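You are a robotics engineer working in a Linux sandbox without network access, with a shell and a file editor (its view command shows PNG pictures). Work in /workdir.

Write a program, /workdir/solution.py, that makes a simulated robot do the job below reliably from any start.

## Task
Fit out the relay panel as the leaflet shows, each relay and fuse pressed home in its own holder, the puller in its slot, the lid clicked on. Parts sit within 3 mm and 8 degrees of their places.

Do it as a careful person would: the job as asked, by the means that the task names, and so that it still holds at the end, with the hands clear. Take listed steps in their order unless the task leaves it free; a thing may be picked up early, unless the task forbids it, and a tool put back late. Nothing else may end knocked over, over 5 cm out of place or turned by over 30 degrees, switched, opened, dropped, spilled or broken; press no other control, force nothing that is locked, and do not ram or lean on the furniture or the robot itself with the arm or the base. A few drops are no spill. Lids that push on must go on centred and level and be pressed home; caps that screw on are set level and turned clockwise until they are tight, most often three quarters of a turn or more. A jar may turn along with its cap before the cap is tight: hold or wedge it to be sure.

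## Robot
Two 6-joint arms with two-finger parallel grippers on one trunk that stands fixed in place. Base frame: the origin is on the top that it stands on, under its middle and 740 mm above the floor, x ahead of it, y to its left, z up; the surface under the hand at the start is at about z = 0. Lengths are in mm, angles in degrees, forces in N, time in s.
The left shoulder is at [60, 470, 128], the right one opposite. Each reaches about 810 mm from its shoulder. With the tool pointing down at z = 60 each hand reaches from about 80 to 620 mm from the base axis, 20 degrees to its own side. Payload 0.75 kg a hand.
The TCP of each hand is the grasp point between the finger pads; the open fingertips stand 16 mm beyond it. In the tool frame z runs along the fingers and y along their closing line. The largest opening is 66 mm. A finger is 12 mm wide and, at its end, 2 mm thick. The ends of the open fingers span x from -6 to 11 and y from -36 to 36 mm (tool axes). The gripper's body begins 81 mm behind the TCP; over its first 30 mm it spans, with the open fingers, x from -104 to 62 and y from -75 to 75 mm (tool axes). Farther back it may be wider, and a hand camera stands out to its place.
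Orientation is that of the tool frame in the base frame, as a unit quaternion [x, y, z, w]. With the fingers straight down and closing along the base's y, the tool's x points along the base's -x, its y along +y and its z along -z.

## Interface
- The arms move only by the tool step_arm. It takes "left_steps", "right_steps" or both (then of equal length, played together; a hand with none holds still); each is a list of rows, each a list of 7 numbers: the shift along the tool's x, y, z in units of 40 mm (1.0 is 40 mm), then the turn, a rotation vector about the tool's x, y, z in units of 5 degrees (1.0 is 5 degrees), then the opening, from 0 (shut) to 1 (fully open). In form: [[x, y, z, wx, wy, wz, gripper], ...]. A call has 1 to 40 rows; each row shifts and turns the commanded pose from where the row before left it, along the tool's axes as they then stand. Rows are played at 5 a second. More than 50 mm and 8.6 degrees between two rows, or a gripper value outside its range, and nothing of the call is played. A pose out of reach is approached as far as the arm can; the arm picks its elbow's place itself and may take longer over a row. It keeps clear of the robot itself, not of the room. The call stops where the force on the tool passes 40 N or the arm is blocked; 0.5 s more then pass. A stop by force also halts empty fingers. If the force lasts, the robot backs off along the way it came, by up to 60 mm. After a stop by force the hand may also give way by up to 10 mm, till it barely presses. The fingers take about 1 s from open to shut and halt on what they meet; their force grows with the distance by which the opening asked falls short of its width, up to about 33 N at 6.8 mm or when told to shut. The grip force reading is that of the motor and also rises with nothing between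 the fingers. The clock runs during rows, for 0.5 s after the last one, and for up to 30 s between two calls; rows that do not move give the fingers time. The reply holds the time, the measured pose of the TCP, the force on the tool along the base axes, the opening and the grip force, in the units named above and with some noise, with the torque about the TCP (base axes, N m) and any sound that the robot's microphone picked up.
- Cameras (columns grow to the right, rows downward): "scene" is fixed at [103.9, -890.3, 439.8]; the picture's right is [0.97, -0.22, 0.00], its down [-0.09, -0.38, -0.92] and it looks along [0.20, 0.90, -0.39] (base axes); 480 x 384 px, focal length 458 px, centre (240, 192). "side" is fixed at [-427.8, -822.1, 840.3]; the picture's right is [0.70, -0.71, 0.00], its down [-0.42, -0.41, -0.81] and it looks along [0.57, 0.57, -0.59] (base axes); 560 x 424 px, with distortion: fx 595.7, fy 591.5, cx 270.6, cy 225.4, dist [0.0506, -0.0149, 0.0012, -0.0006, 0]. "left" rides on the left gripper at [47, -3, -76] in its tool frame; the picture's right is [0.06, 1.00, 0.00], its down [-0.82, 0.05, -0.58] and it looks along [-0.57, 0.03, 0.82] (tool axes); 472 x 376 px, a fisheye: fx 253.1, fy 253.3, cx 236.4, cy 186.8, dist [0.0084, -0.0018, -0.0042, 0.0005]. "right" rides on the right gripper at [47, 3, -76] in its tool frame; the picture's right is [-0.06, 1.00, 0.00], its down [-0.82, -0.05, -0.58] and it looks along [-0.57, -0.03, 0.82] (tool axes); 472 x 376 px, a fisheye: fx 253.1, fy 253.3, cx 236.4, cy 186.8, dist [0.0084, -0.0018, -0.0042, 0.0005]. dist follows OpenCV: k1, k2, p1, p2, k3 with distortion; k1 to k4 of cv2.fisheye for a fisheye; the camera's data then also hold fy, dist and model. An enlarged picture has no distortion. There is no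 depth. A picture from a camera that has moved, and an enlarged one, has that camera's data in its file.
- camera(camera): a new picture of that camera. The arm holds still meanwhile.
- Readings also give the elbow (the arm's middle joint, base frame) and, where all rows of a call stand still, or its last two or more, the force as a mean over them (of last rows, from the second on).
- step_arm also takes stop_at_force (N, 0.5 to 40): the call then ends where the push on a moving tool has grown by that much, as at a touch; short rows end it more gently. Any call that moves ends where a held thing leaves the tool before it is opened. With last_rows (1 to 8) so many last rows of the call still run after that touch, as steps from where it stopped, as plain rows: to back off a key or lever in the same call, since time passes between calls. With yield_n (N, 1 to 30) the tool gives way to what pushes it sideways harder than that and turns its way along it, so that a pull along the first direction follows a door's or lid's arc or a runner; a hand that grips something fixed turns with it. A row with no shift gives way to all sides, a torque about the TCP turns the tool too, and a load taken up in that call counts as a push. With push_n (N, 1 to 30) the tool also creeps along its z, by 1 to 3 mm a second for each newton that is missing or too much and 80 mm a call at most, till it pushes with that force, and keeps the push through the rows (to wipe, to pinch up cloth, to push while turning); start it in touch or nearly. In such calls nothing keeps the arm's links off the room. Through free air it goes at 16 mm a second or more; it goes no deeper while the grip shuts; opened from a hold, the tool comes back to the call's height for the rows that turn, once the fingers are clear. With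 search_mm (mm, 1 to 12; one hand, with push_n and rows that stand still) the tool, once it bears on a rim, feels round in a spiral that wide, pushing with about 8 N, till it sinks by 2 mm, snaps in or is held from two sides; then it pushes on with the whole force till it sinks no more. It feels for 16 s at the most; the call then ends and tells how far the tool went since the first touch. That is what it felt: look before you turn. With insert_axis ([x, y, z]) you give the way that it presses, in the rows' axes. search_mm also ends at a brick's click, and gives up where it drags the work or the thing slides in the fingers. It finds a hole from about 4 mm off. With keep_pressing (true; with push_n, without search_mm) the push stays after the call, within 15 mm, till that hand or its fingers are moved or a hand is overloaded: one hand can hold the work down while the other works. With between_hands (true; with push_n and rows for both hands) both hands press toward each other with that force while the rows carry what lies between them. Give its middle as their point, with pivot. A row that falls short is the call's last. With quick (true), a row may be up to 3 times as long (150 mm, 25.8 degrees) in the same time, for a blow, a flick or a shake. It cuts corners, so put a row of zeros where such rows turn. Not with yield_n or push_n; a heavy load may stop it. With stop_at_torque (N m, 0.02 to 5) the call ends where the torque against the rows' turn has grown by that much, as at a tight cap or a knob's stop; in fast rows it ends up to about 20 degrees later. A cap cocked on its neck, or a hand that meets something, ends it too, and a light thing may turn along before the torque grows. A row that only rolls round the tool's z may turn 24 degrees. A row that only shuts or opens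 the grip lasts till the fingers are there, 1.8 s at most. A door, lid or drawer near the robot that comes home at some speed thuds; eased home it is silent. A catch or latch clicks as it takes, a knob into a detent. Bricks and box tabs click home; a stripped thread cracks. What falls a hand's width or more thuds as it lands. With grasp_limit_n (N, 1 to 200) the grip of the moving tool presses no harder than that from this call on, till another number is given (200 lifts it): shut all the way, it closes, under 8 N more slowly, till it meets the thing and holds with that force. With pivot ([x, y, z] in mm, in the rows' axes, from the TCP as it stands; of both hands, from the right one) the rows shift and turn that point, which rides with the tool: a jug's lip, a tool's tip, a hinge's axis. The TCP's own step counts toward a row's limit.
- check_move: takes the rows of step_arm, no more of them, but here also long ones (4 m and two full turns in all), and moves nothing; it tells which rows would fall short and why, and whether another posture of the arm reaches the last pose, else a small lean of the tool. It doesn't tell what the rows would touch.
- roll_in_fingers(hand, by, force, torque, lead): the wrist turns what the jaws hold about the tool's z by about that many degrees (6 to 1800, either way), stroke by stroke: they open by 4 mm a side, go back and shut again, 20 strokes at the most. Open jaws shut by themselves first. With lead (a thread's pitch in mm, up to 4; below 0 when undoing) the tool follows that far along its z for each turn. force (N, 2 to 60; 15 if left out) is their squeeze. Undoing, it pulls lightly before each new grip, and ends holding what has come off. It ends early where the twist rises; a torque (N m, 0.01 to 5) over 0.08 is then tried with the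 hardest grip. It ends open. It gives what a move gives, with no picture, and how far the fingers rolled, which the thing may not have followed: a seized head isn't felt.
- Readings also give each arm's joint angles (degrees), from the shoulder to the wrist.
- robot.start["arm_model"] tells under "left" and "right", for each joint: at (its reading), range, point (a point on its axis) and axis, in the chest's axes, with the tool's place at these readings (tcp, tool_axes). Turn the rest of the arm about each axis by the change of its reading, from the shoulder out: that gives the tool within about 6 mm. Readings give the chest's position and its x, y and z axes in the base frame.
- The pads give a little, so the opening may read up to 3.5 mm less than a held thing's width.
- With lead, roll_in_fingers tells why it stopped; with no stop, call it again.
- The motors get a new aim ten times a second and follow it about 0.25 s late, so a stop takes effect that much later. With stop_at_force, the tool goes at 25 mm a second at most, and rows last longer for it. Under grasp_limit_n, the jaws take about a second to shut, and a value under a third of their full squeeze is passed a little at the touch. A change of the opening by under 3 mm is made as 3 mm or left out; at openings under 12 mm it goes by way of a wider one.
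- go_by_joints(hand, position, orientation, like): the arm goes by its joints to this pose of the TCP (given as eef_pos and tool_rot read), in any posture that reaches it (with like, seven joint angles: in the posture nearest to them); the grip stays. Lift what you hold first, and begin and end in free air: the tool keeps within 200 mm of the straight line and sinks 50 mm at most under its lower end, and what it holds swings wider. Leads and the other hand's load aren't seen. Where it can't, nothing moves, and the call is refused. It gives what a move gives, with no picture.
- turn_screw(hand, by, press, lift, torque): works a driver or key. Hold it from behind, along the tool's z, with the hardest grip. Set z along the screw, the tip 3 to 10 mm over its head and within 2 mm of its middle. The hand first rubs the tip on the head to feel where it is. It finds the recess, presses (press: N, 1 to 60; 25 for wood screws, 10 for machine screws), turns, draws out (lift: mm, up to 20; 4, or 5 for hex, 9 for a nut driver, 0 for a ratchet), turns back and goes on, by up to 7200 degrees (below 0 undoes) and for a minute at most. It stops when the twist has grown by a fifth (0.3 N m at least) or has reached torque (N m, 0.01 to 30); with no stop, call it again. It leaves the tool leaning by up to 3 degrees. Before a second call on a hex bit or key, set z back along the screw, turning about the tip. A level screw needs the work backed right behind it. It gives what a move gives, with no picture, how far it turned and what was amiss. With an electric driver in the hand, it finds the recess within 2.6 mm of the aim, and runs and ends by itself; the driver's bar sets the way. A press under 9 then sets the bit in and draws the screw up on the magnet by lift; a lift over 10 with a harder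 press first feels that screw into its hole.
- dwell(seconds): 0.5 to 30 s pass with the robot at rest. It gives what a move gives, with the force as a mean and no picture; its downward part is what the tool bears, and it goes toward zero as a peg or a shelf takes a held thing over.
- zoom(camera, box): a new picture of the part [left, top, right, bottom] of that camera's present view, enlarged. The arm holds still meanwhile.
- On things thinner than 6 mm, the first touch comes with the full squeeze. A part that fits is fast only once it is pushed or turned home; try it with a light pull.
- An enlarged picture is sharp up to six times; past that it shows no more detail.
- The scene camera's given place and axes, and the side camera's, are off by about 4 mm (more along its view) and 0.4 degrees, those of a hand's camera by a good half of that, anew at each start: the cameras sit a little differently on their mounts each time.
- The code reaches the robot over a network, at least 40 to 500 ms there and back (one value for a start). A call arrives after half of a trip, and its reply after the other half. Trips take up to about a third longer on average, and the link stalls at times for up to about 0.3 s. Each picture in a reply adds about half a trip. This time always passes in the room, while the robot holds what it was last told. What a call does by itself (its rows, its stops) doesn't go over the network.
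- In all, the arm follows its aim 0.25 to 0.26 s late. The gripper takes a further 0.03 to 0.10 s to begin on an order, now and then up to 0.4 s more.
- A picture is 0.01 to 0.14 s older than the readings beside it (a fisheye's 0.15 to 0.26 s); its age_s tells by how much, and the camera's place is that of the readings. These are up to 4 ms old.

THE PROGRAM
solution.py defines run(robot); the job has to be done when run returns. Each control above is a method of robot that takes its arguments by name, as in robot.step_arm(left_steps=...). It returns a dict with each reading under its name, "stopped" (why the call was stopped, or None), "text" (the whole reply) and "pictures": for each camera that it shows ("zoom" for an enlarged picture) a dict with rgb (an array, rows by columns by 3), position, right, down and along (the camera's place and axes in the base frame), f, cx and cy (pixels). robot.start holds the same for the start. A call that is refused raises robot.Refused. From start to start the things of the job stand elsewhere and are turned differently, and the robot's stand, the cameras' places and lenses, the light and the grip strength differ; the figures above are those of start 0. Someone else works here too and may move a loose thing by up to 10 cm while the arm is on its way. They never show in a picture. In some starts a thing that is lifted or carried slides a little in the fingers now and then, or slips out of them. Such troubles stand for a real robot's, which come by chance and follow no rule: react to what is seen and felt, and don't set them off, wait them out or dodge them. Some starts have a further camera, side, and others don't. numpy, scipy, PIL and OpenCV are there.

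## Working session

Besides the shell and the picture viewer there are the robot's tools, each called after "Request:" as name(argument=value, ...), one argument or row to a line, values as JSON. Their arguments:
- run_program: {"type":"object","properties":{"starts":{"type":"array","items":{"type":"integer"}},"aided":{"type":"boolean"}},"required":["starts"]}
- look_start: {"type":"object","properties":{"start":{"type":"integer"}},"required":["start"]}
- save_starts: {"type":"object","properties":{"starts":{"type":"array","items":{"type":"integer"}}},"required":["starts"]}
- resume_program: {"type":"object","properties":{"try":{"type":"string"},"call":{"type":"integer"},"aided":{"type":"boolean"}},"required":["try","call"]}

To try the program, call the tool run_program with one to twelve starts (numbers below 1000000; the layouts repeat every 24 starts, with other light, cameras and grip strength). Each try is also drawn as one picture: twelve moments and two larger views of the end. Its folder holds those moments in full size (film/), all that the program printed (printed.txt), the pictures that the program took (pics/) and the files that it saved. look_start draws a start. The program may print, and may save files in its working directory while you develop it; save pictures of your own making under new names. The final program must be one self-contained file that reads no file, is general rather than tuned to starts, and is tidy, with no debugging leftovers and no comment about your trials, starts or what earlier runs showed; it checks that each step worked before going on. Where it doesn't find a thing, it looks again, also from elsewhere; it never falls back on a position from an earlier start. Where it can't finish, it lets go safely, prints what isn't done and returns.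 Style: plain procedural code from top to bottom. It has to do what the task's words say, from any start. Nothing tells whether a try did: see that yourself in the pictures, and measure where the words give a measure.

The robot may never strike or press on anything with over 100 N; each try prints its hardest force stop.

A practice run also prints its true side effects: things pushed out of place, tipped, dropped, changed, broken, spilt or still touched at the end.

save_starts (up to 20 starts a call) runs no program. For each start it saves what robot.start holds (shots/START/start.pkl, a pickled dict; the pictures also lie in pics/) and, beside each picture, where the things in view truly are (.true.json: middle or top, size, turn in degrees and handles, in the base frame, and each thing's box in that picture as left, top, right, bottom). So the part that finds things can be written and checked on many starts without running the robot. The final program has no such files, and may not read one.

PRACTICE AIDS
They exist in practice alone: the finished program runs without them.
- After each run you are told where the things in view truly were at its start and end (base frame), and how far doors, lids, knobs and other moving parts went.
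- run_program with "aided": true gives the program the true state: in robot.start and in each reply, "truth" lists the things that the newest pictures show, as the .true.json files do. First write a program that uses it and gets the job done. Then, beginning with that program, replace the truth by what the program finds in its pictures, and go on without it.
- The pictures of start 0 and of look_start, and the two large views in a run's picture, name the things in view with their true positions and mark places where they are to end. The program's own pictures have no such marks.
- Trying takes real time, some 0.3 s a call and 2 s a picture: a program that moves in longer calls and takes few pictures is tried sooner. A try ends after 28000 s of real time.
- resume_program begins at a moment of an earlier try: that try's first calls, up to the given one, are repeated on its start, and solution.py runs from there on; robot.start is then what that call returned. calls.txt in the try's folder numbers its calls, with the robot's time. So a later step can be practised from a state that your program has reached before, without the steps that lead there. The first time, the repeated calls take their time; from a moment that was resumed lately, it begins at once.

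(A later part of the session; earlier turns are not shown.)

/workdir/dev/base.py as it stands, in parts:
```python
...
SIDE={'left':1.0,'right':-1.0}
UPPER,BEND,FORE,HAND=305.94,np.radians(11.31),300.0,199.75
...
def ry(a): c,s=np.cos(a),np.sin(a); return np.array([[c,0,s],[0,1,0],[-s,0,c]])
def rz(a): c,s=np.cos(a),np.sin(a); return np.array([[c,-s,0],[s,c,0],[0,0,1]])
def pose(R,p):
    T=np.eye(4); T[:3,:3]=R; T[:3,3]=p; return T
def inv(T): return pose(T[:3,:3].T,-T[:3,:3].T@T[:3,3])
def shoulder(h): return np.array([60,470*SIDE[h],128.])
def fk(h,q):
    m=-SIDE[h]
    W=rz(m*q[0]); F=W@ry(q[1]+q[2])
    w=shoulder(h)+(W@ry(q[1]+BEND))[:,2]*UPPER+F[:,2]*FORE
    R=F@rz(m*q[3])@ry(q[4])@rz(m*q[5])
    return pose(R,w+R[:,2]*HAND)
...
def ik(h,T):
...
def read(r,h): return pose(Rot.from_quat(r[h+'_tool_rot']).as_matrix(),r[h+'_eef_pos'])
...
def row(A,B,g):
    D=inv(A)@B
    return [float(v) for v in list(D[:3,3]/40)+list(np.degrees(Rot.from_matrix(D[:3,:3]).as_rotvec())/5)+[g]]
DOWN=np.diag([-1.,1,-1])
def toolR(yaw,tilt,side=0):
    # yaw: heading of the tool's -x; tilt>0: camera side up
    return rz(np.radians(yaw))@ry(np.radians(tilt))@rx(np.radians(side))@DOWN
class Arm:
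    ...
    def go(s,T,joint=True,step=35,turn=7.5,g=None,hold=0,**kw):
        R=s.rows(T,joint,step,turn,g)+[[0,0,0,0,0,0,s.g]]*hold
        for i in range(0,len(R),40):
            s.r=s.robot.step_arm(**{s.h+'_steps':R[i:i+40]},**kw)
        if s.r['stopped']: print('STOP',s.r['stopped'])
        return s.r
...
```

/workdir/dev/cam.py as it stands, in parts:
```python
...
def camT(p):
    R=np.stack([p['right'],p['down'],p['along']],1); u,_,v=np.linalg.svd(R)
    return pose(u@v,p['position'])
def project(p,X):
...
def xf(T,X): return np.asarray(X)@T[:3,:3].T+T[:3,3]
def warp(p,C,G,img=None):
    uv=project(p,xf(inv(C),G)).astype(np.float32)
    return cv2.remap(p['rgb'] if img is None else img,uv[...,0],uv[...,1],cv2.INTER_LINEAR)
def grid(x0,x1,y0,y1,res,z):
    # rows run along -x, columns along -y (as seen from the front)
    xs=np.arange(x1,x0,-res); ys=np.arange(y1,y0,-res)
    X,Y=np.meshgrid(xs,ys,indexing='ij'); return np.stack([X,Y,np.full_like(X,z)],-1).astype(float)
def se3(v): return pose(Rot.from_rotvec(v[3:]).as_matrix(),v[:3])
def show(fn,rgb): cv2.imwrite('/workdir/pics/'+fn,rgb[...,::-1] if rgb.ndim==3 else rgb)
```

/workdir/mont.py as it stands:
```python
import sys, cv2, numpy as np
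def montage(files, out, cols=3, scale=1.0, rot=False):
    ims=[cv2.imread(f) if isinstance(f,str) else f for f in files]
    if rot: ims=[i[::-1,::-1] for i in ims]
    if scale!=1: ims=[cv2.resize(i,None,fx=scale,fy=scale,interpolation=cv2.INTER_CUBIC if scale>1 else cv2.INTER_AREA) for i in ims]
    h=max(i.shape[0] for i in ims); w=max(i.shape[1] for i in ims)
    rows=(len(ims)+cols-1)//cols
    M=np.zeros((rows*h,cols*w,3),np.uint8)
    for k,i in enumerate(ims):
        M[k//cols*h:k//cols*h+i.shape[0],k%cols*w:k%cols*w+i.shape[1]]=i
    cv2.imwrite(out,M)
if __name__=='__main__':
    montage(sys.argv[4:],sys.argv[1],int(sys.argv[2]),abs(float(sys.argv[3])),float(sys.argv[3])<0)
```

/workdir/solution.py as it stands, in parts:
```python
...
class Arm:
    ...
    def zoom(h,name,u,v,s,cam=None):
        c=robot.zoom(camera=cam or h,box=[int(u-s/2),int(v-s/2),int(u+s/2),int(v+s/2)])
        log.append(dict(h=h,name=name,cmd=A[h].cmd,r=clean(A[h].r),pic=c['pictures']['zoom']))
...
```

```bash
cd /workdir/dev; cat >> base.py <<'EOF'
def frames(h,q):
    m=-SIDE[h]
    W=rz(m*q[0]); F=W@ry(q[1]+q[2]); s=shoulder(h)
    e=s+(W@ry(q[1]+BEND))[:,2]*UPPER; w=e+F[:,2]*FORE
    G=F@rz(m*q[3]); R=G@ry(q[4])@rz(m*q[5])
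    axes=np.array([[0,0,m],W[:,1],W[:,1],m*F[:,2],G[:,1],m*R[:,2]])
    return axes,np.array([s,s,e,w,w,w]),pose(R,w+R[:,2]*HAND)
def jac(h,q):
    A,P,T=frames(h,q)
    return np.concatenate([np.cross(A,T[:3,3]-P),A],1).T
EOF
python3 - <<'EOF'
from cam import *
np.set_printoptions(precision=2,suppress=True,linewidth=200)
for run in ('005_start0','005_start8'):
  L=pickle.load(open(f'../runs/{run}/log.pkl','rb'))
  print(run,[i for i,l in enumerate(L) if 'reach' in l['r']['text']])
  for h in SIDE:
    D=[];TA=[];GR=[];MV=[];prev=None
    for l in L:
        if l['h']!=h: continue
        qc=ik(h,l['cmd']); q=ik(h,read(l['r'],h)); J=jac(h,q)
        F=np.array(l['r'].get(h+'_mean force',l['r'][h+'_contact_force'])); M=np.array(l['r'][h+'_wrist_torque'])
        tau=J[:3].T@F/1000+J[3:].T@M
        A,P,T=frames(h,q)
        g=lambda c:np.einsum('ij,ij->i',A,np.cross(c-P,[0,0,-9.81]))/1000
        GR.append([g(P[2]),g(P[3]),g(T[:3,3]),g(P[3]+T[:3,0]*100)])
        D.append(np.degrees(qc-q)); TA.append(tau); MV.append(np.degrees(qc-prev) if prev is not None else np.zeros(6)); prev=qc
    D,TA,GR,MV=map(np.array,(D,TA,GR,MV))
    if run.endswith('0') and h=='right':
        for d,t,m in list(zip(D,TA,MV))[:14]: print(d,t,m.round())
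    for j in range(6):
        cols=[np.ones(len(D)),np.sign(MV[:,j])]+([GR[:,0,j],GR[:,1,j],GR[:,2,j]] if j==1 else [GR[:,1,j],GR[:,2,j]] if j==2 else [GR[:,2,j],GR[:,3,j]] if j>2 else [])
        X=np.stack(cols,1); c=np.linalg.lstsq(X,D[:,j],rcond=1e-6)[0]
        X[:,1]=TA[:,j]; c2=np.linalg.lstsq(X,D[:,j],rcond=1e-6)[0]; r2=(D[:,j]-X@c2).std(); X[:,1]=np.sign(MV[:,j])
        print(h,j,'sign',c,'%.2f'%(D[:,j]-X@c).std(),'| tau',c2,'%.2f'%r2)
EOF
```

```text
005_start0 [7]
left 0 sign [0.01 0.28] 0.21 | tau [ 0.04 -0.36] 0.29
left 1 sign [ 2.21  0.82  0.58 -0.88  0.12] 0.24 | tau [-12.93   1.24  -4.53   3.48   0.85] 0.45
left 2 sign [-1.43  0.52  0.4   0.08] 0.26 | tau [ 0.99 -0.25 -0.41  0.06] 0.23
left 3 sign [0.2  0.1  0.01 0.  ] 0.17 | tau [ 0.19 -0.04 -0.04  0.03] 0.20
left 4 sign [ 0.05  0.16 -0.52  0.36] 0.17 | tau [ 0.08  0.07 -0.72  0.52] 0.21
left 5 sign [-0.26  0.47 -0.   -1.24] 0.20 | tau [ 0.06 -2.32 -0.   -1.48] 0.22
[ 0.11  0.02  0.36  0.19 -0.4  -0.45] [-0.11  0.62  1.53  0.11  1.17  0.1 ] [0. 0. 0. 0. 0. 0.]
[ 0.19 -0.94  0.76  0.11 -0.36  0.22] [-0.04  0.13 -1.25 -0.2  -0.68 -0.01] [ 10. -40.  59. -22. -50.   5.]
[-0.08 -0.15 -0.1   1.03  0.21 -0.61] [ 0.09 -0.02 -1.3  -0.09 -0.54 -0.02] [ -6. -10.  17.  -1. -20.   5.]
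[ 0.4   0.34  0.42  0.36  0.02 -0.02] [-0.24 -0.73 -0.84 -0.12 -0.12 -0.01] [  2.   2.   2. -18.   0.  10.]
[-0.4  -0.22  0.72  0.45 -0.68  0.37] [ 0.09  0.85  1.87  0.02  1.75 -0.08] [ -3.  58. -97.  41.  84.   6.]
[ 0.01 -0.78  0.34  0.63 -0.23 -0.65] [ 0.26  0.37 -1.11 -0.12 -0.55  0.06] [ 13. -41.  78. -48. -72.  14.]
[-0.25  0.61 -0.8   0.63  0.17  0.07] [-0.28  0.12  1.47  0.13  0.85 -0.08] [ -4.  10. -16.  15.  19.   1.]
[ 4.51  6.59 -8.28 -4.95  9.6  12.98] [-0.98  0.24  1.46  0.17  0.95 -0.02] [  9.  13. -16. -11.  20.  27.]
[ 3.39  5.68 -7.77 -0.82  8.08 12.26] [-0.83  0.19  1.59  0.23  1.21 -0.02] [ -2.   6. -17.   8.  31.  12.]
[ 5.39  0.54 -0.17 -1.66  4.4  16.  ] [ 0.83  0.24 -1.42 -0.13 -1.22 -0.06] [ -5. -14.  19.   8. -13.   6.]
[ 3.31  0.51 -0.53  0.48  2.73 14.72] [-0.35  0.36  1.6   0.21  1.3  -0.05] [ -3.  14. -26.   5.  20.   8.]
[ 3.24  3.64 -4.58  1.23  6.09 13.3 ] [ 0.2  -0.73 -0.51 -0.1  -0.07 -0.04] [ 4.  4. -1. -5.  7.  6.]
[ 2.56  3.49 -4.45  0.14  4.18 12.99] [ 0.26 -0.94 -0.75 -0.23 -0.09 -0.03] [ -1.  -0.   5.   6. -14.   0.]
[ 2.95 -2.32  3.97  1.31 -4.53 15.07] [-0.29  0.72  1.92 -0.04  1.54 -0.06] [ -8.   2. -14.  22.  11.  15.]
right 0 sign [ 3.2  -0.33] 2.51 | tau [ 3.23 -0.56] 2.51
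right 1 sign [ 53.44   1.6   19.08 -15.67  -3.66] 3.80 | tau [ 68.78   0.64  25.35 -20.07  -5.01] 4.07
right 2 sign [-86.97   2.23  26.92   4.73] 5.36 | tau [-102.93   -1.45   31.18    6.17] 5.31
right 3 sign [-1.63 -0.64 -1.13  3.78] 2.39 | tau [-1.76 -7.14 -0.32  2.81] 2.20
right 4 sign [-4.28  1.55  0.19 -1.39] 7.87 | tau [-4.14  2.1   1.69 -3.05] 7.68
right 5 sign [ 0.66  9.36  0.   10.87] 6.16 | tau [  9.19 -20.62  -0.    14.04] 6.33
005_start8 [7]
left 0 sign [0.02 0.15] 0.15 | tau [ 0.03 -0.03] 0.21
left 1 sign [-0.38  0.71 -0.5  -0.22  0.35] 0.20 | tau [-14.42   1.22  -5.36   3.92   0.98] 0.36
left 2 sign [ 8.07  0.25 -1.53 -1.04] 0.26 | tau [ 9.34 -0.11 -1.95 -1.05] 0.26
left 3 sign [ 0.33  0.07  0.09 -0.03] 0.14 | tau [ 0.32 -0.73  0.21 -0.02] 0.14
left 4 sign [-0.19 -0.01 -0.64  0.56] 0.27 | tau [-0.16 -0.05 -0.7   0.6 ] 0.27
left 5 sign [-0.08  0.53  0.    2.84] 0.20 | tau [ 0.09 -4.3  -0.    1.67] 0.20
right 0 sign [ 3.26 -0.38] 2.52 | tau [ 3.29 -0.59] 2.54
right 1 sign [ 52.86   1.7   18.39 -15.04  -3.92] 3.97 | tau [ 62.55  -0.21  23.31 -18.32  -4.61] 4.26
right 2 sign [-91.79   2.37  28.3    5.05] 5.61 | tau [-114.85   -1.41   34.55    7.05] 5.57
right 3 sign [-1.62 -0.72 -1.17  3.88] 2.33 | tau [-1.8  -5.02 -0.46  2.96] 2.24
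right 4 sign [-4.24  1.59  0.12 -1.33] 8.11 | tau [-4.08  2.12  2.17 -3.84] 7.91
right 5 sign [ 0.91  9.28 -0.   11.08] 6.29 | tau [ 9.93  1.87 -0.   13.96] 6.53
```

```bash
cd /workdir/dev; python3 - <<'EOF'
from cam import *
np.set_printoptions(precision=2,suppress=True,linewidth=200)
L=pickle.load(open(f'../runs/005_start0/log.pkl','rb'))
print([x for x in L[7]['r']['text'].split('\n') if not x.startswith(('left_','chest'))])
print(np.degrees(ik('right',L[6]['cmd'])),np.degrees(ik('right',L[7]['cmd'])),L[6]['cmd'][:3,3],L[7]['cmd'][:3,3])
prev=None
for l in L[26:]:
    h='left';qc=ik(h,l['cmd']); q=ik(h,read(l['r'],h)); J=jac(h,q)
    F=np.array(l['r'].get(h+'_mean force')); M=np.array(l['r'][h+'_wrist_torque'])
    print(np.degrees(qc-q),J[:3].T@F/1000+J[3:].T@M,(np.degrees(qc-prev) if prev is not None else 0*q).round(),np.degrees(q).round(),F); prev=qc
EOF
```

```text
['clock: 24.4', 'right_eef_pos: [289.2, -17.6, 106.4]', 'right_tool_rot: [0.937, 0.099, 0.336, -0.003]', 'right_contact_force: [-0.3, -5.1, -0.3]', 'right_wrist_torque: [0.02, 0.03, 0.05]', 'right_grip_width: 66.1', 'right_gripper_force: 0.1', 'right_joint angles: [76.7, 23.5, 0.0, 89.7, -43.5, 59.8, -95.1]', 'right_elbow: [100.2, -300.1, 379.0]', "right hand out of reach, approached as far as the arm can: row 3 (row 3: the arm would meet the robot's body; short by 10.0 mm and 5.0 degrees)", "right joints allow a turn about the tool's z of: [270.0, -80.0]"]
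[  72.06   16.88   97.7   -37.5    49.4  -108.75] [ 81.2   30.03  81.5  -48.46  69.42 -82.02] [297.35 -36.51 109.35] [274.95   3.66 106.48]
[ 0.28  0.68 -0.5   0.25 -0.36 -0.23] [-0.25  0.09  1.35  0.03  0.82  0.02] [ 0.  0.  0. -0.  0. -0.] [  67.   17.   97.  -13.   32. -161.] [-1.64  4.35  0.08]
[-0.29 -0.69  0.38  0.06 -0.36  0.38] [ 0.21  0.46 -1.11 -0.02 -0.51  0.03] [ -2.  -6.  14. -20. -16.  16.] [  66.   12.  110.  -34.   16. -146.] [ 1.93 -4.82 -0.94]
[-0.41  0.42 -0.45  0.39  0.01  0.11] [ 0.19  0.71  2.1  -0.    1.46 -0.06] [ -6.  21. -47.  34.  70.  73.] [ 60.  32.  64.   0.  86. -73.] [-3.96  6.44 -1.35]
[-0.09  0.35 -0.75  0.19  0.38  0.05] [-0.48  0.81  2.02  0.17  1.71 -0.06] [ 11.  10. -19. -19.  15.   7.] [ 71.  42.  45. -19. 101. -66.] [-3.06  8.56 -1.81]
[-0.34 -1.26  0.68  0.42 -0.31  0.37] [ 0.23 -0.2  -2.18  0.05 -1.69 -0.06] [ -5. -15.  28.  19. -21. 131.] [66. 29. 71.  0. 80. 65.] [ 3.21 -7.98  0.19]
[ 0.28  0.23 -0.29  0.33  0.02  0.19] [-0.21  0.93  2.26 -0.14  1.59 -0.04] [  1.   5. -14.   0.   4.  17.] [66. 32. 58.  1. 83. 82.] [-2.8   7.56 -2.12]
[-0.26  0.15 -0.11  0.48 -0.18  0.16] [ 1.3   0.35  1.8  -0.34  1.78 -0.06] [-17.  12.  -4.  45.  -6.   7.] [50. 45. 54. 45. 77. 89.] [-5.94  7.03 -0.44]
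[ 0.3  -1.11  0.27  0.06  0.06  0.34] [-0.76 -0.26 -2.14 -0.   -1.91 -0.06] [ 10.  -9.   5. -27.   0.  14.] [ 59.  37.  58.  18.  77. 103.] [ 5.19 -7.99  0.25]
[-0.19  0.69 -1.02  0.05  0.34  0.09] [ 0.53  0.92  2.04 -0.08  1.81 -0.03] [ -2.  11. -17.  -0.   7.   4.] [ 58.  46.  42.  18.  84. 107.] [-4.62  7.56 -1.39]
[-0.04 -1.21  0.56  0.16 -0.28  0.14] [ 0.15 -0.45 -2.22  0.01 -1.76 -0.05] [ 14. -14.  20. -21.  -5.   5.] [ 72.  34.  61.  -3.  79. 112.] [ 2.8  -8.61  0.8 ]
[-0.27 -1.04  0.51  0.39  0.11  0.23] [-0.18  0.34 -1.36  0.01 -0.78 -0.09] [-16. -17.  40.  30. -46.  15.] [ 56.  17. 101.  26.  33. 127.] [ 3.28 -4.81 -0.85]
[ 0.34  0.3  -0.31  0.01 -0.    0.31] [ 0.39  0.41  1.87 -0.17  1.34 -0.02] [  4.  19. -36.  -1.  20.   7.] [ 59.  35.  65.  26.  54. 135.] [-3.71  6.72 -0.74]
[ 0.76 -0.72  0.67 -0.28 -0.75  0.91] [-0.52  0.52 -1.01 -0.08 -0.59 -0.08] [  4. -20.  38.   2. -35.   3.] [ 62.  16. 102.  28.  20. 137.] [ 3.1  -4.18 -0.94]
[ 0.38  0.37 -0.46  0.13  0.16  0.28] [-0.19  0.25  1.62 -0.11  1.13 -0.04] [  4.  12. -31. -25.  41.  21.] [ 66.  27.  73.   2.  60. 158.] [-2.05  5.87 -0.66]
```

```bash
cd /workdir; cat > dev/e3.py <<'EOF'
def run(robot):
    A={h:Arm(robot,h) for h in SIDE}
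    for h in SIDE:
        A[h].go(pose(toolR(0,0),[300,330*SIDE[h],230]))
    def sweep(h,name,Ts,labels):
        cur=A[h].cmd; q0=ik(h,cur); q1=ik(h,Ts[0])
        P=[cur]+[fk(h,q0+(q1-q0)*i/5) for i in range(1,5)]+Ts
        r=robot.check_move(**{h+'_steps':[row(a,b,1) for a,b in zip(P,P[1:])]})
        t=r['text']; import re
        m=re.search(r'row (\d+):',t)
        print(h,name,'first bad',(labels[int(m.group(1))-5] if int(m.group(1))>=5 else 'approach') if m else None,'|',t[:200].replace('left hand would fall short','').replace('right hand would fall short',''))
    for h in SIDE:
        for q1,q2,q4 in ((-20,140,60),(10,110,60),(40,70,70),(-20,110,90)):
            a=np.arange(60,125,2); sweep(h,f'waist+ {q1} {q2}',[fk(h,np.radians([x,q1,q2,0,q4,0])) for x in a],a)
        a=np.arange(20,-45,-2); sweep(h,'waist-',[fk(h,np.radians([x,10,110,0,60,0])) for x in a],a)
        for head in (0,45,70):
            for tilt,roll in ((0,0),(0,180),(0,90),(30,0),(30,170)):
                a=np.arange(260,90,-5); Ts=[]
                hd=-SIDE[h]*np.radians(head)
                for r in a:
                    R=rz(hd)@ry(np.radians(tilt))@DOWN@rz(np.radians(min(roll,165)))
                    Ts.append(pose(R,shoulder(h)*[1,1,0]+rz(hd)@[r,0,18]))
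                sweep(h,f'near head {head} tilt {tilt} roll {roll}',Ts,a)
    # gripper views
    A['right'].go(pose(toolR(90,-55),[300,-120,200]))
    for yaw in (0,-90,90):
        A['left'].go(pose(toolR(yaw,0),[300,130,220]),g=0.3,hold=6)
        robot.zoom(camera='right',box=[136,60,336,260])
        robot.zoom(camera='scene',box=[170,0,340,150])
EOF
cat dev/base.py dev/e3.py > solution.py
```

```text
(no output)
```

Request:
run_program(
  starts=[0],
)

```text
start 0: the program ran to its end; ended at 27 s after 52 calls; force stops 0; side effects: none; picture: runs/007_start0/film.png
truly, at the start (base frame, mm): fuse puller middle [253.0, 169.0, 22.0], turned -90.0 degrees; black relay middle [113.0, -308.0, 14.0], turned 94.0 degrees; yellow relay middle [329.0, -166.0, 20.0], turned -77.0 degrees; grey relay middle [150.0, 24.0, 14.0], turned 129.0 degrees; small brown relay middle [443.0, -183.0, 8.0], turned -4.0 degrees; small blue relay middle [378.0, -448.0, 8.0], turned -29.0 degrees; large blue fuse middle [412.0, -346.0, 4.0], turned -99.0 degrees; large orange fuse middle [163.0, -374.0, 4.0], turned -78.0 degrees; large red fuse middle [375.0, -227.0, 4.0], turned 143.0 degrees; large green fuse middle [399.0, -100.0, 4.0], turned -52.0 degrees; small orange fuse middle [279.0, 383.0, 3.0], turned -108.0 degrees; small red fuse middle [122.0, 339.0, 3.0], turned -132.0 degrees; small blue fuse middle [420.0, 13.0, 3.0], turned 62.0 degrees; small yellow fuse middle [107.0, 131.0, 3.0], turned 59.0 degrees; small red fuse middle [172.0, -122.0, 3.0], turned -139.0 degrees; small green fuse middle [454.0, -97.0, 3.0], turned 70.0 degrees
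truly, at the end (base frame, mm): fuse puller middle [253.0, 169.0, 22.0], turned -90.0 degrees; black relay middle [113.0, -308.0, 14.0], turned 94.0 degrees; yellow relay middle [329.0, -166.0, 20.0], turned -77.0 degrees; grey relay middle [150.0, 24.0, 14.0], turned 129.0 degrees; small brown relay middle [443.0, -183.0, 8.0], turned -4.0 degrees; small blue relay middle [378.0, -448.0, 8.0], turned -29.0 degrees; large blue fuse middle [412.0, -346.0, 4.0], turned -99.0 degrees; large orange fuse middle [163.0, -374.0, 4.0], turned -78.0 degrees; large red fuse middle [375.0, -227.0, 4.0], turned 143.0 degrees; large green fuse middle [399.0, -100.0, 4.0], turned -52.0 degrees; small orange fuse middle [279.0, 383.0, 3.0], turned -108.0 degrees; small red fuse middle [122.0, 339.0, 3.0], turned -132.0 degrees; small blue fuse middle [420.0, 13.0, 3.0], turned 62.0 degrees; small yellow fuse middle [107.0, 131.0, 3.0], turned 59.0 degrees; small red fuse middle [172.0, -122.0, 3.0], turned -139.0 degrees; small green fuse middle [454.0, -97.0, 3.0], turned 70.0 degrees
lt 30 roll 0 first bad 110 | : row 35, 36, 37, 38 (row 35: the arm would meet the robot's body; short by 3.0 mm and 0.0 degrees; no clear posture reaches the last pose from here)
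right near head 0 tilt 30 roll 170 first bad 115 | : row 34, 35, 36, 37, 38 (row 34: the arm would meet the robot's body; short by 5.0 mm and 0.0 degrees; no clear posture reaches the last pose from here)
right near head 45 tilt 0 roll 0 first bad 130 | : row 31, 32, 33, 34, 35, 36, 37, 38 (row 31: the arm would meet the robot's body; short by 3.0 mm and 0.0 degrees; no clear posture reaches the last pose from here)
right near head 45 tilt 0 roll 180 first bad 150 | : row 27, 28, 29, 30, 31, 32, 33, 34, 35, 36, 37, 38 (row 27: the arm would meet the robot's body; short by 4.0 mm and 0.0 degrees; no clear posture reaches the last pose fr
right near head 45 tilt 0 roll 90 first bad 165 | : row 24, 25, 26, 27, 28, 29, 30, 31, 32, 33, 34, 35, 36, 37, 38 (row 24: the arm would meet the robot's body; short by 7.0 mm and 0.0 degrees; no clear posture reaches the 
right near head 45 tilt 30 roll 0 first bad 110 | : row 35, 36, 37, 38 (row 35: the arm would meet the robot's body; short by 3.0 mm and 0.0 degrees; no clear posture reaches the last pose from here)
right near head 45 tilt 30 roll 170 first bad 105 | : row 36, 37, 38 (row 36: the arm would meet the robot's body; short by 8.0 mm and 0.0 degrees; no clear posture reaches the last pose from here)
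right near head 70 tilt 0 roll 0 first bad 125 | : row 32, 33, 34, 35, 36, 37, 38 (row 32: the arm would meet the robot's body; short by 5.0 mm and 0.0 degrees; no clear posture reaches the last pose from here)
right near head 70 tilt 0 roll 180 first bad 150 | : row 27, 28, 29, 30, 31, 32, 33, 34, 35, 36, 37, 38 (row 27: the arm would meet the robot's body; short by 4.0 mm and 0.0 degrees; no clear posture reaches the last pose fr
right near head 70 tilt 0 roll 90 first bad 160 | : row 25, 26, 27, 28, 29, 30, 31, 32, 33, 34, 35, 36, 37, 38 (row 25: the arm would meet the robot's body; short by 5.0 mm and 0.0 degrees; no clear posture reaches the last
right near head 70 tilt 30 roll 0 first bad 105 | : row 36, 37, 38 (row 36: the arm would meet the robot's body; short by 5.0 mm and 0.0 degrees; no clear posture reaches the last pose from here)
right near head 70 tilt 30 roll 170 first bad 105 | : row 36, 37, 38 (row 36: the arm would meet the robot's body; short by 8.0 mm and 0.0 degrees; no clear posture reaches the last pose from here)
```

```bash
cd /workdir; d=$(ls -d runs/*|tail -1); cut -c1-150 $d/printed.txt | sed 's/the arm would meet//; s/short by.*//' ; python3 mont.py pics/m.png 3 1 $d/pics/*zoom.png
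```

```text
left waist+ -20 140 first bad 78 | : row 14, 15, 16, 17, 18, 19, 20, 21, 22, 23, 24, 25, 26, 27, 28, 29, 30, 31, 32, 33, 34, 35, 36, 37 (row 14: the a
left waist+ 10 110 first bad 78 | : row 14, 15, 16, 17, 18, 19, 20, 21, 22, 23, 24, 25, 26, 27, 28, 29, 30, 31, 32, 33, 34, 35, 36, 37 (row 14: the ar
left waist+ 40 70 first bad 78 | : row 14, 15, 16, 17, 18, 19, 20, 21, 22, 23, 24, 25, 26, 27, 28, 29, 30, 31, 32, 33, 34, 35, 36, 37 (row 14: the arm
left waist+ -20 110 first bad 78 | : row 14, 15, 16, 17, 18, 19, 20, 21, 22, 23, 24, 25, 26, 27, 28, 29, 30, 31, 32, 33, 34, 35, 36, 37 (row 14: the a
left waist- first bad None | every row is in reach
left near head 0 tilt 0 roll 0 first bad 130 | : row 31, 32, 33, 34, 35, 36, 37, 38 (row 31:  the robot's body; 
left near head 0 tilt 0 roll 180 first bad 155 | : row 26, 27, 28, 29, 30, 31, 32, 33, 34, 35, 36, 37, 38 (row 26:  the robot's body
left near head 0 tilt 0 roll 90 first bad 165 | : row 24, 25, 26, 27, 28, 29, 30, 31, 32, 33, 34, 35, 36, 37, 38 (row 24:  the robot
left near head 0 tilt 30 roll 0 first bad 110 | : row 35, 36, 37, 38 (row 35:  the robot's body; 
left near head 0 tilt 30 roll 170 first bad 120 | : row 33, 34, 35, 36, 37, 38 (row 33:  the robot's body; 
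left near head 45 tilt 0 roll 0 first bad 130 | : row 31, 32, 33, 34, 35, 36, 37, 38 (row 31:  the robot's body; 
left near head 45 tilt 0 roll 180 first bad 155 | : row 26, 27, 28, 29, 30, 31, 32, 33, 34, 35, 36, 37, 38 (row 26:  the robot's bod
left near head 45 tilt 0 roll 90 first bad 170 | : row 23, 24, 25, 26, 27, 28, 29, 30, 31, 32, 33, 34, 35, 36, 37, 38 (row 23:  the 
left near head 45 tilt 30 roll 0 first bad 110 | : row 35, 36, 37, 38 (row 35:  the robot's body; 
left near head 45 tilt 30 roll 170 first bad 115 | : row 34, 35, 36, 37, 38 (row 34:  the robot's body; 
left near head 70 tilt 0 roll 0 first bad 140 | : row 29, 30, 31, 32, 33, 34, 35, 36, 37, 38 (row 29:  the robot's body; 
left near head 70 tilt 0 roll 180 first bad 155 | : row 26, 27, 28, 29, 30, 31, 32, 33, 34, 35, 36, 37, 38 (row 26:  the robot's bod
left near head 70 tilt 0 roll 90 first bad 160 | : row 25, 26, 27, 28, 29, 30, 31, 32, 33, 34, 35, 36, 37, 38 (row 25:  the robot's 
left near head 70 tilt 30 roll 0 first bad 105 | : row 36, 37, 38 (row 36:  the robot's body; 
left near head 70 tilt 30 roll 170 first bad 115 | : row 34, 35, 36, 37, 38 (row 34:  the robot's body; 
right waist+ -20 140 first bad 78 | : row 14, 15, 16, 17, 18, 19, 20, 21, 22, 23, 24, 25, 26, 27, 28, 29, 30, 31, 32, 33, 34, 35, 36, 37 (row 14: the 
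right waist+ 10 110 first bad 78 | : row 14, 15, 16, 17, 18, 19, 20, 21, 22, 23, 24, 25, 26, 27, 28, 29, 30, 31, 32, 33, 34, 35, 36, 37 (row 14: the a
right waist+ 40 70 first bad 78 | : row 14, 15, 16, 17, 18, 19, 20, 21, 22, 23, 24, 25, 26, 27, 28, 29, 30, 31, 32, 33, 34, 35, 36, 37 (row 14: the ar
right waist+ -20 110 first bad 78 | : row 14, 15, 16, 17, 18, 19, 20, 21, 22, 23, 24, 25, 26, 27, 28, 29, 30, 31, 32, 33, 34, 35, 36, 37 (row 14: the 
right waist- first bad None | every row is in reach
right near head 0 tilt 0 roll 0 first bad 130 | : row 31, 32, 33, 34, 35, 36, 37, 38 (row 31:  the robot's body; 
right near head 0 tilt 0 roll 180 first bad 150 | : row 27, 28, 29, 30, 31, 32, 33, 34, 35, 36, 37, 38 (row 27:  the robot's body; s
right near head 0 tilt 0 roll 90 first bad 165 | : row 24, 25, 26, 27, 28, 29, 30, 31, 32, 33, 34, 35, 36, 37, 38 (row 24:  the robo
right near head 0 tilt 30 roll 0 first bad 110 | : row 35, 36, 37, 38 (row 35:  the robot's body; 
right near head 0 tilt 30 roll 170 first bad 115 | : row 34, 35, 36, 37, 38 (row 34:  the robot's body; 
right near head 45 tilt 0 roll 0 first bad 130 | : row 31, 32, 33, 34, 35, 36, 37, 38 (row 31:  the robot's body; 
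right near head 45 tilt 0 roll 180 first bad 150 | : row 27, 28, 29, 30, 31, 32, 33, 34, 35, 36, 37, 38 (row 27:  the robot's body; 
right near head 45 tilt 0 roll 90 first bad 165 | : row 24, 25, 26, 27, 28, 29, 30, 31, 32, 33, 34, 35, 36, 37, 38 (row 24:  the rob
right near head 45 tilt 30 roll 0 first bad 110 | : row 35, 36, 37, 38 (row 35:  the robot's body; 
right near head 45 tilt 30 roll 170 first bad 105 | : row 36, 37, 38 (row 36:  the robot's body; 
right near head 70 tilt 0 roll 0 first bad 125 | : row 32, 33, 34, 35, 36, 37, 38 (row 32:  the robot's body; 
right near head 70 tilt 0 roll 180 first bad 150 | : row 27, 28, 29, 30, 31, 32, 33, 34, 35, 36, 37, 38 (row 27:  the robot's body; 
right near head 70 tilt 0 roll 90 first bad 160 | : row 25, 26, 27, 28, 29, 30, 31, 32, 33, 34, 35, 36, 37, 38 (row 25:  the robot's
right near head 70 tilt 30 roll 0 first bad 105 | : row 36, 37, 38 (row 36:  the robot's body; 
right near head 70 tilt 30 roll 170 first bad 105 | : row 36, 37, 38 (row 36:  the robot's body; 
```

View /workdir/pics/m.png

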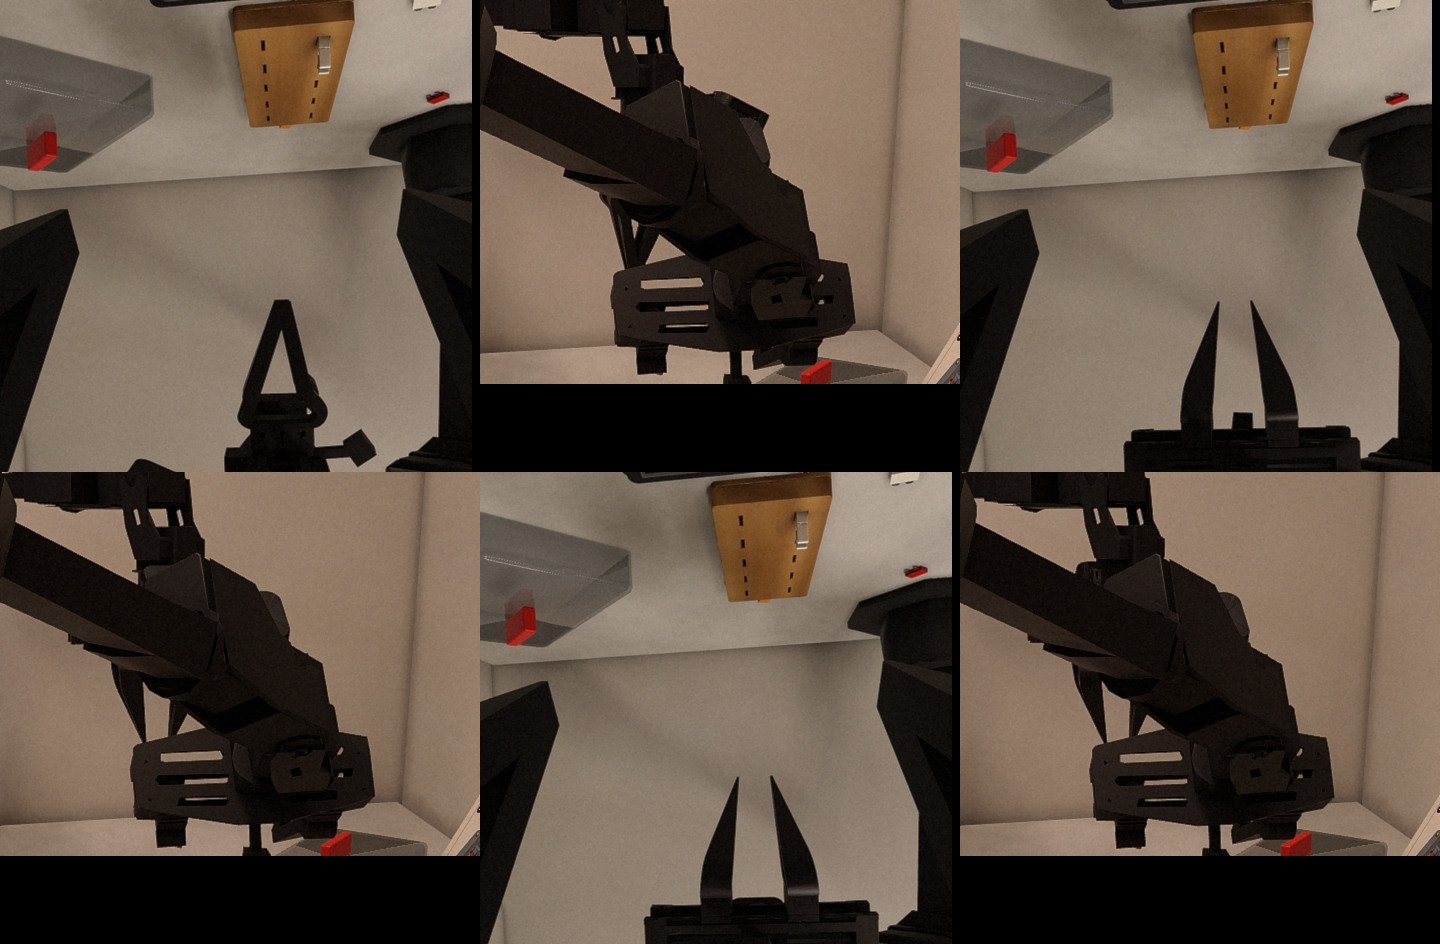

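```bash
cd /workdir; d=$(ls -d runs/*|tail -1); grep 'waist+' $d/printed.txt | cut -c130-400 | head -3; cd dev; cat > reg0.py <<'EOF'
from cam import *
from scipy.optimize import least_squares
np.set_printoptions(precision=2,suppress=True,linewidth=200)
L=pickle.load(open('../runs/005_start0/log.pkl','rb'))
masks={}
for h in SIDE:
    M=np.stack([l['pic']['rgb'] for l in L if l['h']==h]).max(0).mean(2)
    masks[h]=cv2.erode((cv2.GaussianBlur(M,(0,0),1)>52).astype(np.uint8),np.ones((7,7)))
def feat(l):
    g=np.log(l['pic']['rgb'].mean(2).astype(np.float32)+8)
    return g
RES=0.4
G=grid(215,365,-170,85,RES,32)
def rect(l,C):
    g=warp(l['pic'],C,G,feat(l)); m=warp(l['pic'],C,G,masks[l['h']].astype(np.float32))>0.99
    return g,m
def hp(g,m,s=5):
    m=m.astype(np.float32); b=cv2.GaussianBlur(g*m,(0,0),s)/(cv2.GaussianBlur(m,(0,0),s)+1e-3)
    return (g-b)*m
C=[camT(l['pic']) for l in L]
g,m=rect(L[39],C[39]); T=hp(g,m); 
roi=np.zeros(T.shape,bool); roi[70:345,62:565]=True
show('t.png',np.clip(128+200*T*roi,0,255).astype(np.uint8))
def register(l,C0,T,coarse):
    if coarse:
        best=(-9,)
        for a in range(-6,7,2):
            c=np.array([290,-45,32]); D=pose(rz(np.radians(a)),c-rz(np.radians(a))@c)
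            g,m=rect(l,D@C0); I=cv2.GaussianBlur(hp(g,m,8),(0,0),2)
            I=cv2.copyMakeBorder(I,30,30,30,30,0)
            r=cv2.matchTemplate(I,cv2.GaussianBlur(T,(0,0),2)[70:345,62:565],cv2.TM_CCORR_NORMED)
            _,v,_,loc=cv2.minMaxLoc(r)
            if v>best[0]: best=(v,D,loc)
        v,D,loc=best
        C0=pose(np.eye(3),[(loc[1]-100)*RES,(loc[0]-92)*RES,0])@D@C0
    c=pose(np.eye(3),[290,-45,32])
    for s in ((4,2,1) if coarse else (1,)):
        Tb=cv2.GaussianBlur(T,(0,0),s)
        for it in range(8):
            def F(v):
                g,m=rect(l,c@se3(v)@inv(c)@C0); return cv2.GaussianBlur(hp(g,m),(0,0),s),m
            I,m=F(np.zeros(6)); w=roi&m
            st=[.2,.2,.4,.004,.004,.002]
            J=np.stack([(F(np.eye(6)[k]*st[k])[0]-F(-np.eye(6)[k]*st[k])[0])[w]/2/st[k] for k in range(6)]+[-Tb[w]],1)
            x=np.linalg.lstsq(J,-I[w],rcond=None)[0]
            C0=c@se3(x[:6])@inv(c)@C0
            if np.abs(x[:3]).max()<0.03: break
    return C0,np.corrcoef(I[w],Tb[w])[0,1]
for rnd in range(2):
    acc=0;W=0;sc=[]
    for i,l in enumerate(L):
        C[i],s=register(l,C[i],T,rnd==0); sc.append(s)
        g,m=rect(l,C[i])
        if s>0.6: acc=acc+hp(g,m); W=W+m
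    T=(acc/np.maximum(W,1)).astype(np.float32); print(np.array(sc))
show('t.png',cv2.resize(np.clip(100+200*T,0,255).astype(np.uint8),None,fx=2,fy=2,interpolation=cv2.INTER_CUBIC))
pickle.dump((C,T,sc,masks),open('reg0.pkl','wb'))
EOF
time python3 reg0.py
```

```text
36, 37 (row 14: the arm would meet the robot's body; short by 6.0 mm and 1.0 deg
6, 37 (row 14: the arm would meet the robot's body; short by 7.0 mm and 1.0 deg
, 37 (row 14: the arm would meet the robot's body; short by 10.0 mm and 1.0 de
[0.19 0.83 0.45 0.45 0.31 0.77 0.75 0.79 0.89 0.66 0.73 0.78 0.75 0.72 0.83 0.54 0.66 0.59 0.77 0.74 0.29 0.53 0.69 0.6  0.41 0.33 0.74 0.61 0.21 0.66 0.59 0.79 0.57 0.91 0.77 0.69 0.56 0.73 0.78
 1.  ]
[0.21 0.85 0.43 0.42 0.4  0.82 0.89 0.85 0.9  0.8  0.84 0.87 0.87 0.83 0.85 0.69 0.83 0.76 0.89 0.85 0.34 0.56 0.87 0.67 0.4  0.43 0.88 0.76 0.25 0.81 0.66 0.84 0.68 0.93 0.87 0.72 0.74 0.81 0.88
 0.91]
real	4m16.329s
user	5m25.865s
sys	0m19.042s
```

View /workdir/pics/t.png

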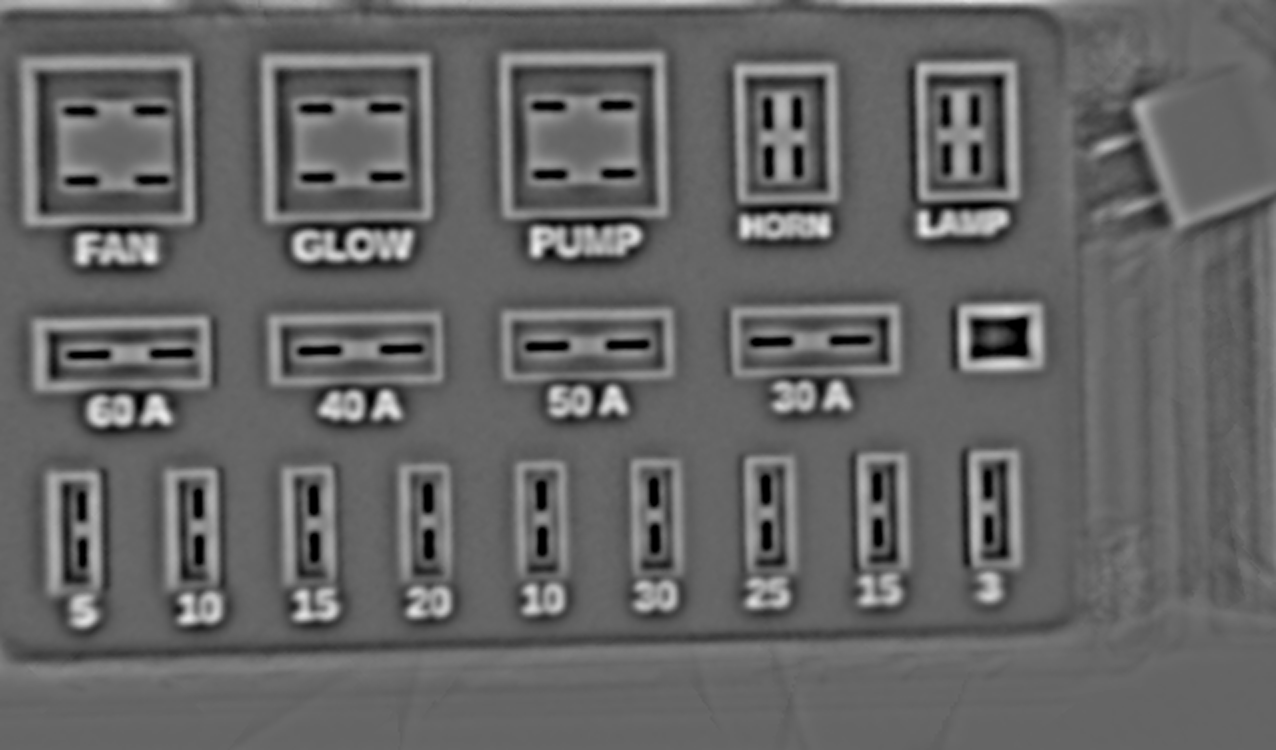

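```bash
cd /workdir/dev; cat > ba.py <<'EOF'
from cam import *
from scipy.optimize import least_squares
np.set_printoptions(precision=2,suppress=True,linewidth=200)
RES=0.25
def px(u,v):
    a=np.radians(1.25); du,dv=(u-540)*0.2,(v-325)*0.2
    return [-(dv*np.cos(a)+du*np.sin(a)),-(du*np.cos(a)-dv*np.sin(a))]
F=[]
for u,v in ((110,141),(349,138),(586,135)): F.append(dict(k='cube',c=px(u,v),s=[32,32]))
for u,v in ((788,133),(967,131)): F.append(dict(k='micro',c=px(u,v),s=[26.5,19]))
for u,v in ((122,353),(356,349),(589,345),(816,341)): F.append(dict(k='maxi',c=px(u,v),s=[12.5,32.5]))
F.append(dict(k='slot',c=px(1000,338),s=[11.5,15.5]))
for i in range(9): F.append(dict(k='mini',c=px(76+114.6*i,533-2.9*i),s=[23,8.8]))
for t,u,v,w,h in (('FAN',117,248,84,30),('GLOW',353,245,120,30),('PUMP',586,242,112,30),('HORN',786,226,92,24),('LAMP',964,224,92,25),('60 A',129,410,86,29),('40 A',360,406,84,29),('50 A',588,402,82,29),('30 A',812,398,80,29),
   ('5',84,610,22,30),('10',200,608,44,30),('15',316,605,44,30),('20',429,603,44,30),('10',542,600,44,30),('30',656,597,44,30),('25',768,595,44,30),('15',879,592,44,30),('3',989,589,22,30)):
    F.append(dict(k='text',t=t,c=px(u,v),s=[h*.2-.5,w*.2-.5]))
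def template(f,blur,res=RES):
    S=4; hx,hy=[int(np.ceil((s/2+(1.5 if f['k']!='text' else 1.0))/res)) for s in f['s']]
    n=((2*hx+1)*S,(2*hy+1)*S)
    X,Y=np.meshgrid(*[(np.arange(m)-(m-1)/2)*res/S for m in n],indexing='ij')
    if f['k']=='text':
        im=np.zeros((120,420),np.uint8); cv2.putText(im,f['t'],(20,90),cv2.FONT_HERSHEY_SIMPLEX,3,255,f.get('th',12),cv2.LINE_AA)
        x,y,w,h=cv2.boundingRect(im)
        t=cv2.remap(im,(x+w/2-.5+Y*w/f['s'][1]).astype(np.float32),(y+h/2-.5+X*h/f['s'][0]).astype(np.float32),cv2.INTER_LINEAR)/255.
    else:
        t=(np.abs(np.maximum(np.abs(X)-f['s'][0]/2,np.abs(Y)-f['s'][1]/2))<1.0)*1.
    t=cv2.resize(t.astype(np.float32),(2*hy+1,2*hx+1),interpolation=cv2.INTER_AREA)
    return cv2.GaussianBlur(t,(0,0),blur/res,borderType=cv2.BORDER_CONSTANT)
def peak(r):
    _,v,_,(j,i)=cv2.minMaxLoc(r)
    if not(0<i<r.shape[0]-1 and 0<j<r.shape[1]-1): return -1,0,0
    return v,i+.5*(r[i-1,j]-r[i+1,j])/(r[i-1,j]-2*v+r[i+1,j]-1e-9),j+.5*(r[i,j-1]-r[i,j+1])/(r[i,j-1]-2*v+r[i,j+1]-1e-9)
def patch(p,g,Ci,c,z,shape,res=RES):
    X,Y=np.meshgrid(*[-(np.arange(m)-(m-1)/2)*res for m in shape],indexing='ij')
    uv=project(p,xf(Ci,np.stack([X+c[0],Y+c[1],0*X+z],-1))).astype(np.float32)
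    return cv2.remap(g,uv[...,0],uv[...,1],cv2.INTER_LINEAR)
def match(p,C,H,rng,blur=0.5):
    g=np.sqrt(p['rgb'].mean(2).astype(np.float32)); Ci=inv(C); out=[]; m=int(rng/RES)
    for k,f in enumerate(F):
        z=0 if f['k']=='text' else H
        uv=project(p,xf(Ci,[*f['c'],z]))
        if not(5<uv[0]<g.shape[1]-5 and 5<uv[1]<g.shape[0]-5): continue
        key=('T',blur)
        if key not in f: f[key]=template(f,blur)
        t=f[key]; I=patch(p,g,Ci,f['c'],z,(t.shape[0]+2*m,t.shape[1]+2*m))
        v,i,j=peak(cv2.matchTemplate(I,t,cv2.TM_CCOEFF_NORMED))
        if v>(0.55 if f['k']=='text' else 0.35): out.append((k,v,project(p,xf(Ci,[f['c'][0]-(i-m)*RES,f['c'][1]-(j-m)*RES,z]))))
    return out
def pts(H): return np.array([[*f['c'],0 if f['k']=='text' else H] for f in F])
def fit(p,C,obs,H,sc):
    X=pts(H)[[o[0] for o in obs]]; U=np.array([o[2] for o in obs]); k=253/p['f']
    r=least_squares(lambda v:np.r_[k*(project(p,xf(inv(se3(v)@C),X))-U).ravel(),v[3:]*3,v[:3]*.01],np.zeros(6),loss='cauchy',f_scale=sc,x_scale=[1,1,1,.01,.01,.01])
    return se3(r.x)@C,np.hypot(*r.fun[:-6].reshape(-1,2).T)
def whole(res,blur):
    T=np.zeros((int(130/res)+1,int(220/res)+1),np.float32)
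    for f in F:
        t=template(f,blur,res)*(1 if f['k']=='text' else .5); i=int(round((65-f['c'][0])/res))-t.shape[0]//2; j=int(round((110-f['c'][1])/res))-t.shape[1]//2
        T[i:i+t.shape[0],j:j+t.shape[1]]+=t
    return T-cv2.GaussianBlur(T,(0,0),3/res)
def coarse(p,C,W):
    g=np.sqrt(p['rgb'].mean(2).astype(np.float32)); best=(-1,)
    for dz in (-8,0,8):
      for a in np.radians(np.arange(-6,6.1,2)):
        D=pose(rz(a),[0,0,dz])@C; I=patch(p,g,inv(D),(0,0),1,(W.shape[0]+70,W.shape[1]+70),1.0); I=np.clip(I-cv2.GaussianBlur(I,(0,0),3),-1,1)
        v,i,j=peak(cv2.matchTemplate(I,W,cv2.TM_CCORR))
        if v>best[0]: best=(v,pose(np.eye(3),[i-35,j-35,0])@D)
    return best[1]
if __name__=='__main__':
    L=pickle.load(open('../runs/005_start0/log.pkl','rb'))+pickle.load(open('../runs/005_start8/log.pkl','rb'))
    W=whole(1.0,0.8); H=3.0; P0=pose(rz(0),[289,-25,32]); Cs=[]
    t=time.time()
    for l in L:
        p=l['pic']; C=coarse(p,inv(P0)@camT(p),W)
        for rng,sc in ((6,3),(4,1.5),(2.5,.7)):
            o=match(p,C,H,rng); C,e=fit(p,C,o,H,sc)
        Cs.append(C); print(len(o),(e<1).sum(),end=' | ')
    print(time.time()-t)
    pickle.dump(Cs,open('cs.pkl','wb'))
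EOF
python3 ba.py
```

```text
24 19 | 33 26 | 34 27 | 33 23 | 28 16 | 26 18 | 24 18 | 22 15 | 29 22 | 28 21 | 32 25 | 34 24 | 32 23 | 34 26 | 31 22 | 29 21 | 30 21 | 24 18 | 29 20 | 30 23 | 26 19 | 26 20 | 34 25 | 34 26 | 35 29 | 25 19 | 33 24 | 29 22 | 30 22 | 29 22 | 29 20 | 31 24 | 20 16 | 27 21 | 22 16 | 29 19 | 25 19 | 31 24 | 33 23 | 34 24 | 24 16 | 32 24 | 33 26 | 32 23 | 28 19 | 29 22 | 24 18 | 21 14 | 31 24 | 29 26 | 32 28 | 30 21 | 32 23 | 36 29 | 33 20 | 21 11 | 30 21 | 24 18 | 26 18 | 25 19 | 21 13 | 7 5 | 29 22 | 25 21 | 36 29 | 22 16 | 32 24 | 30 22 | 30 21 | 31 24 | 29 21 | 30 23 | 22 15 | 27 21 | 21 13 | 30 20 | 25 17 | 31 20 | 35 26 | 34 24 | 16.08193612098694
```

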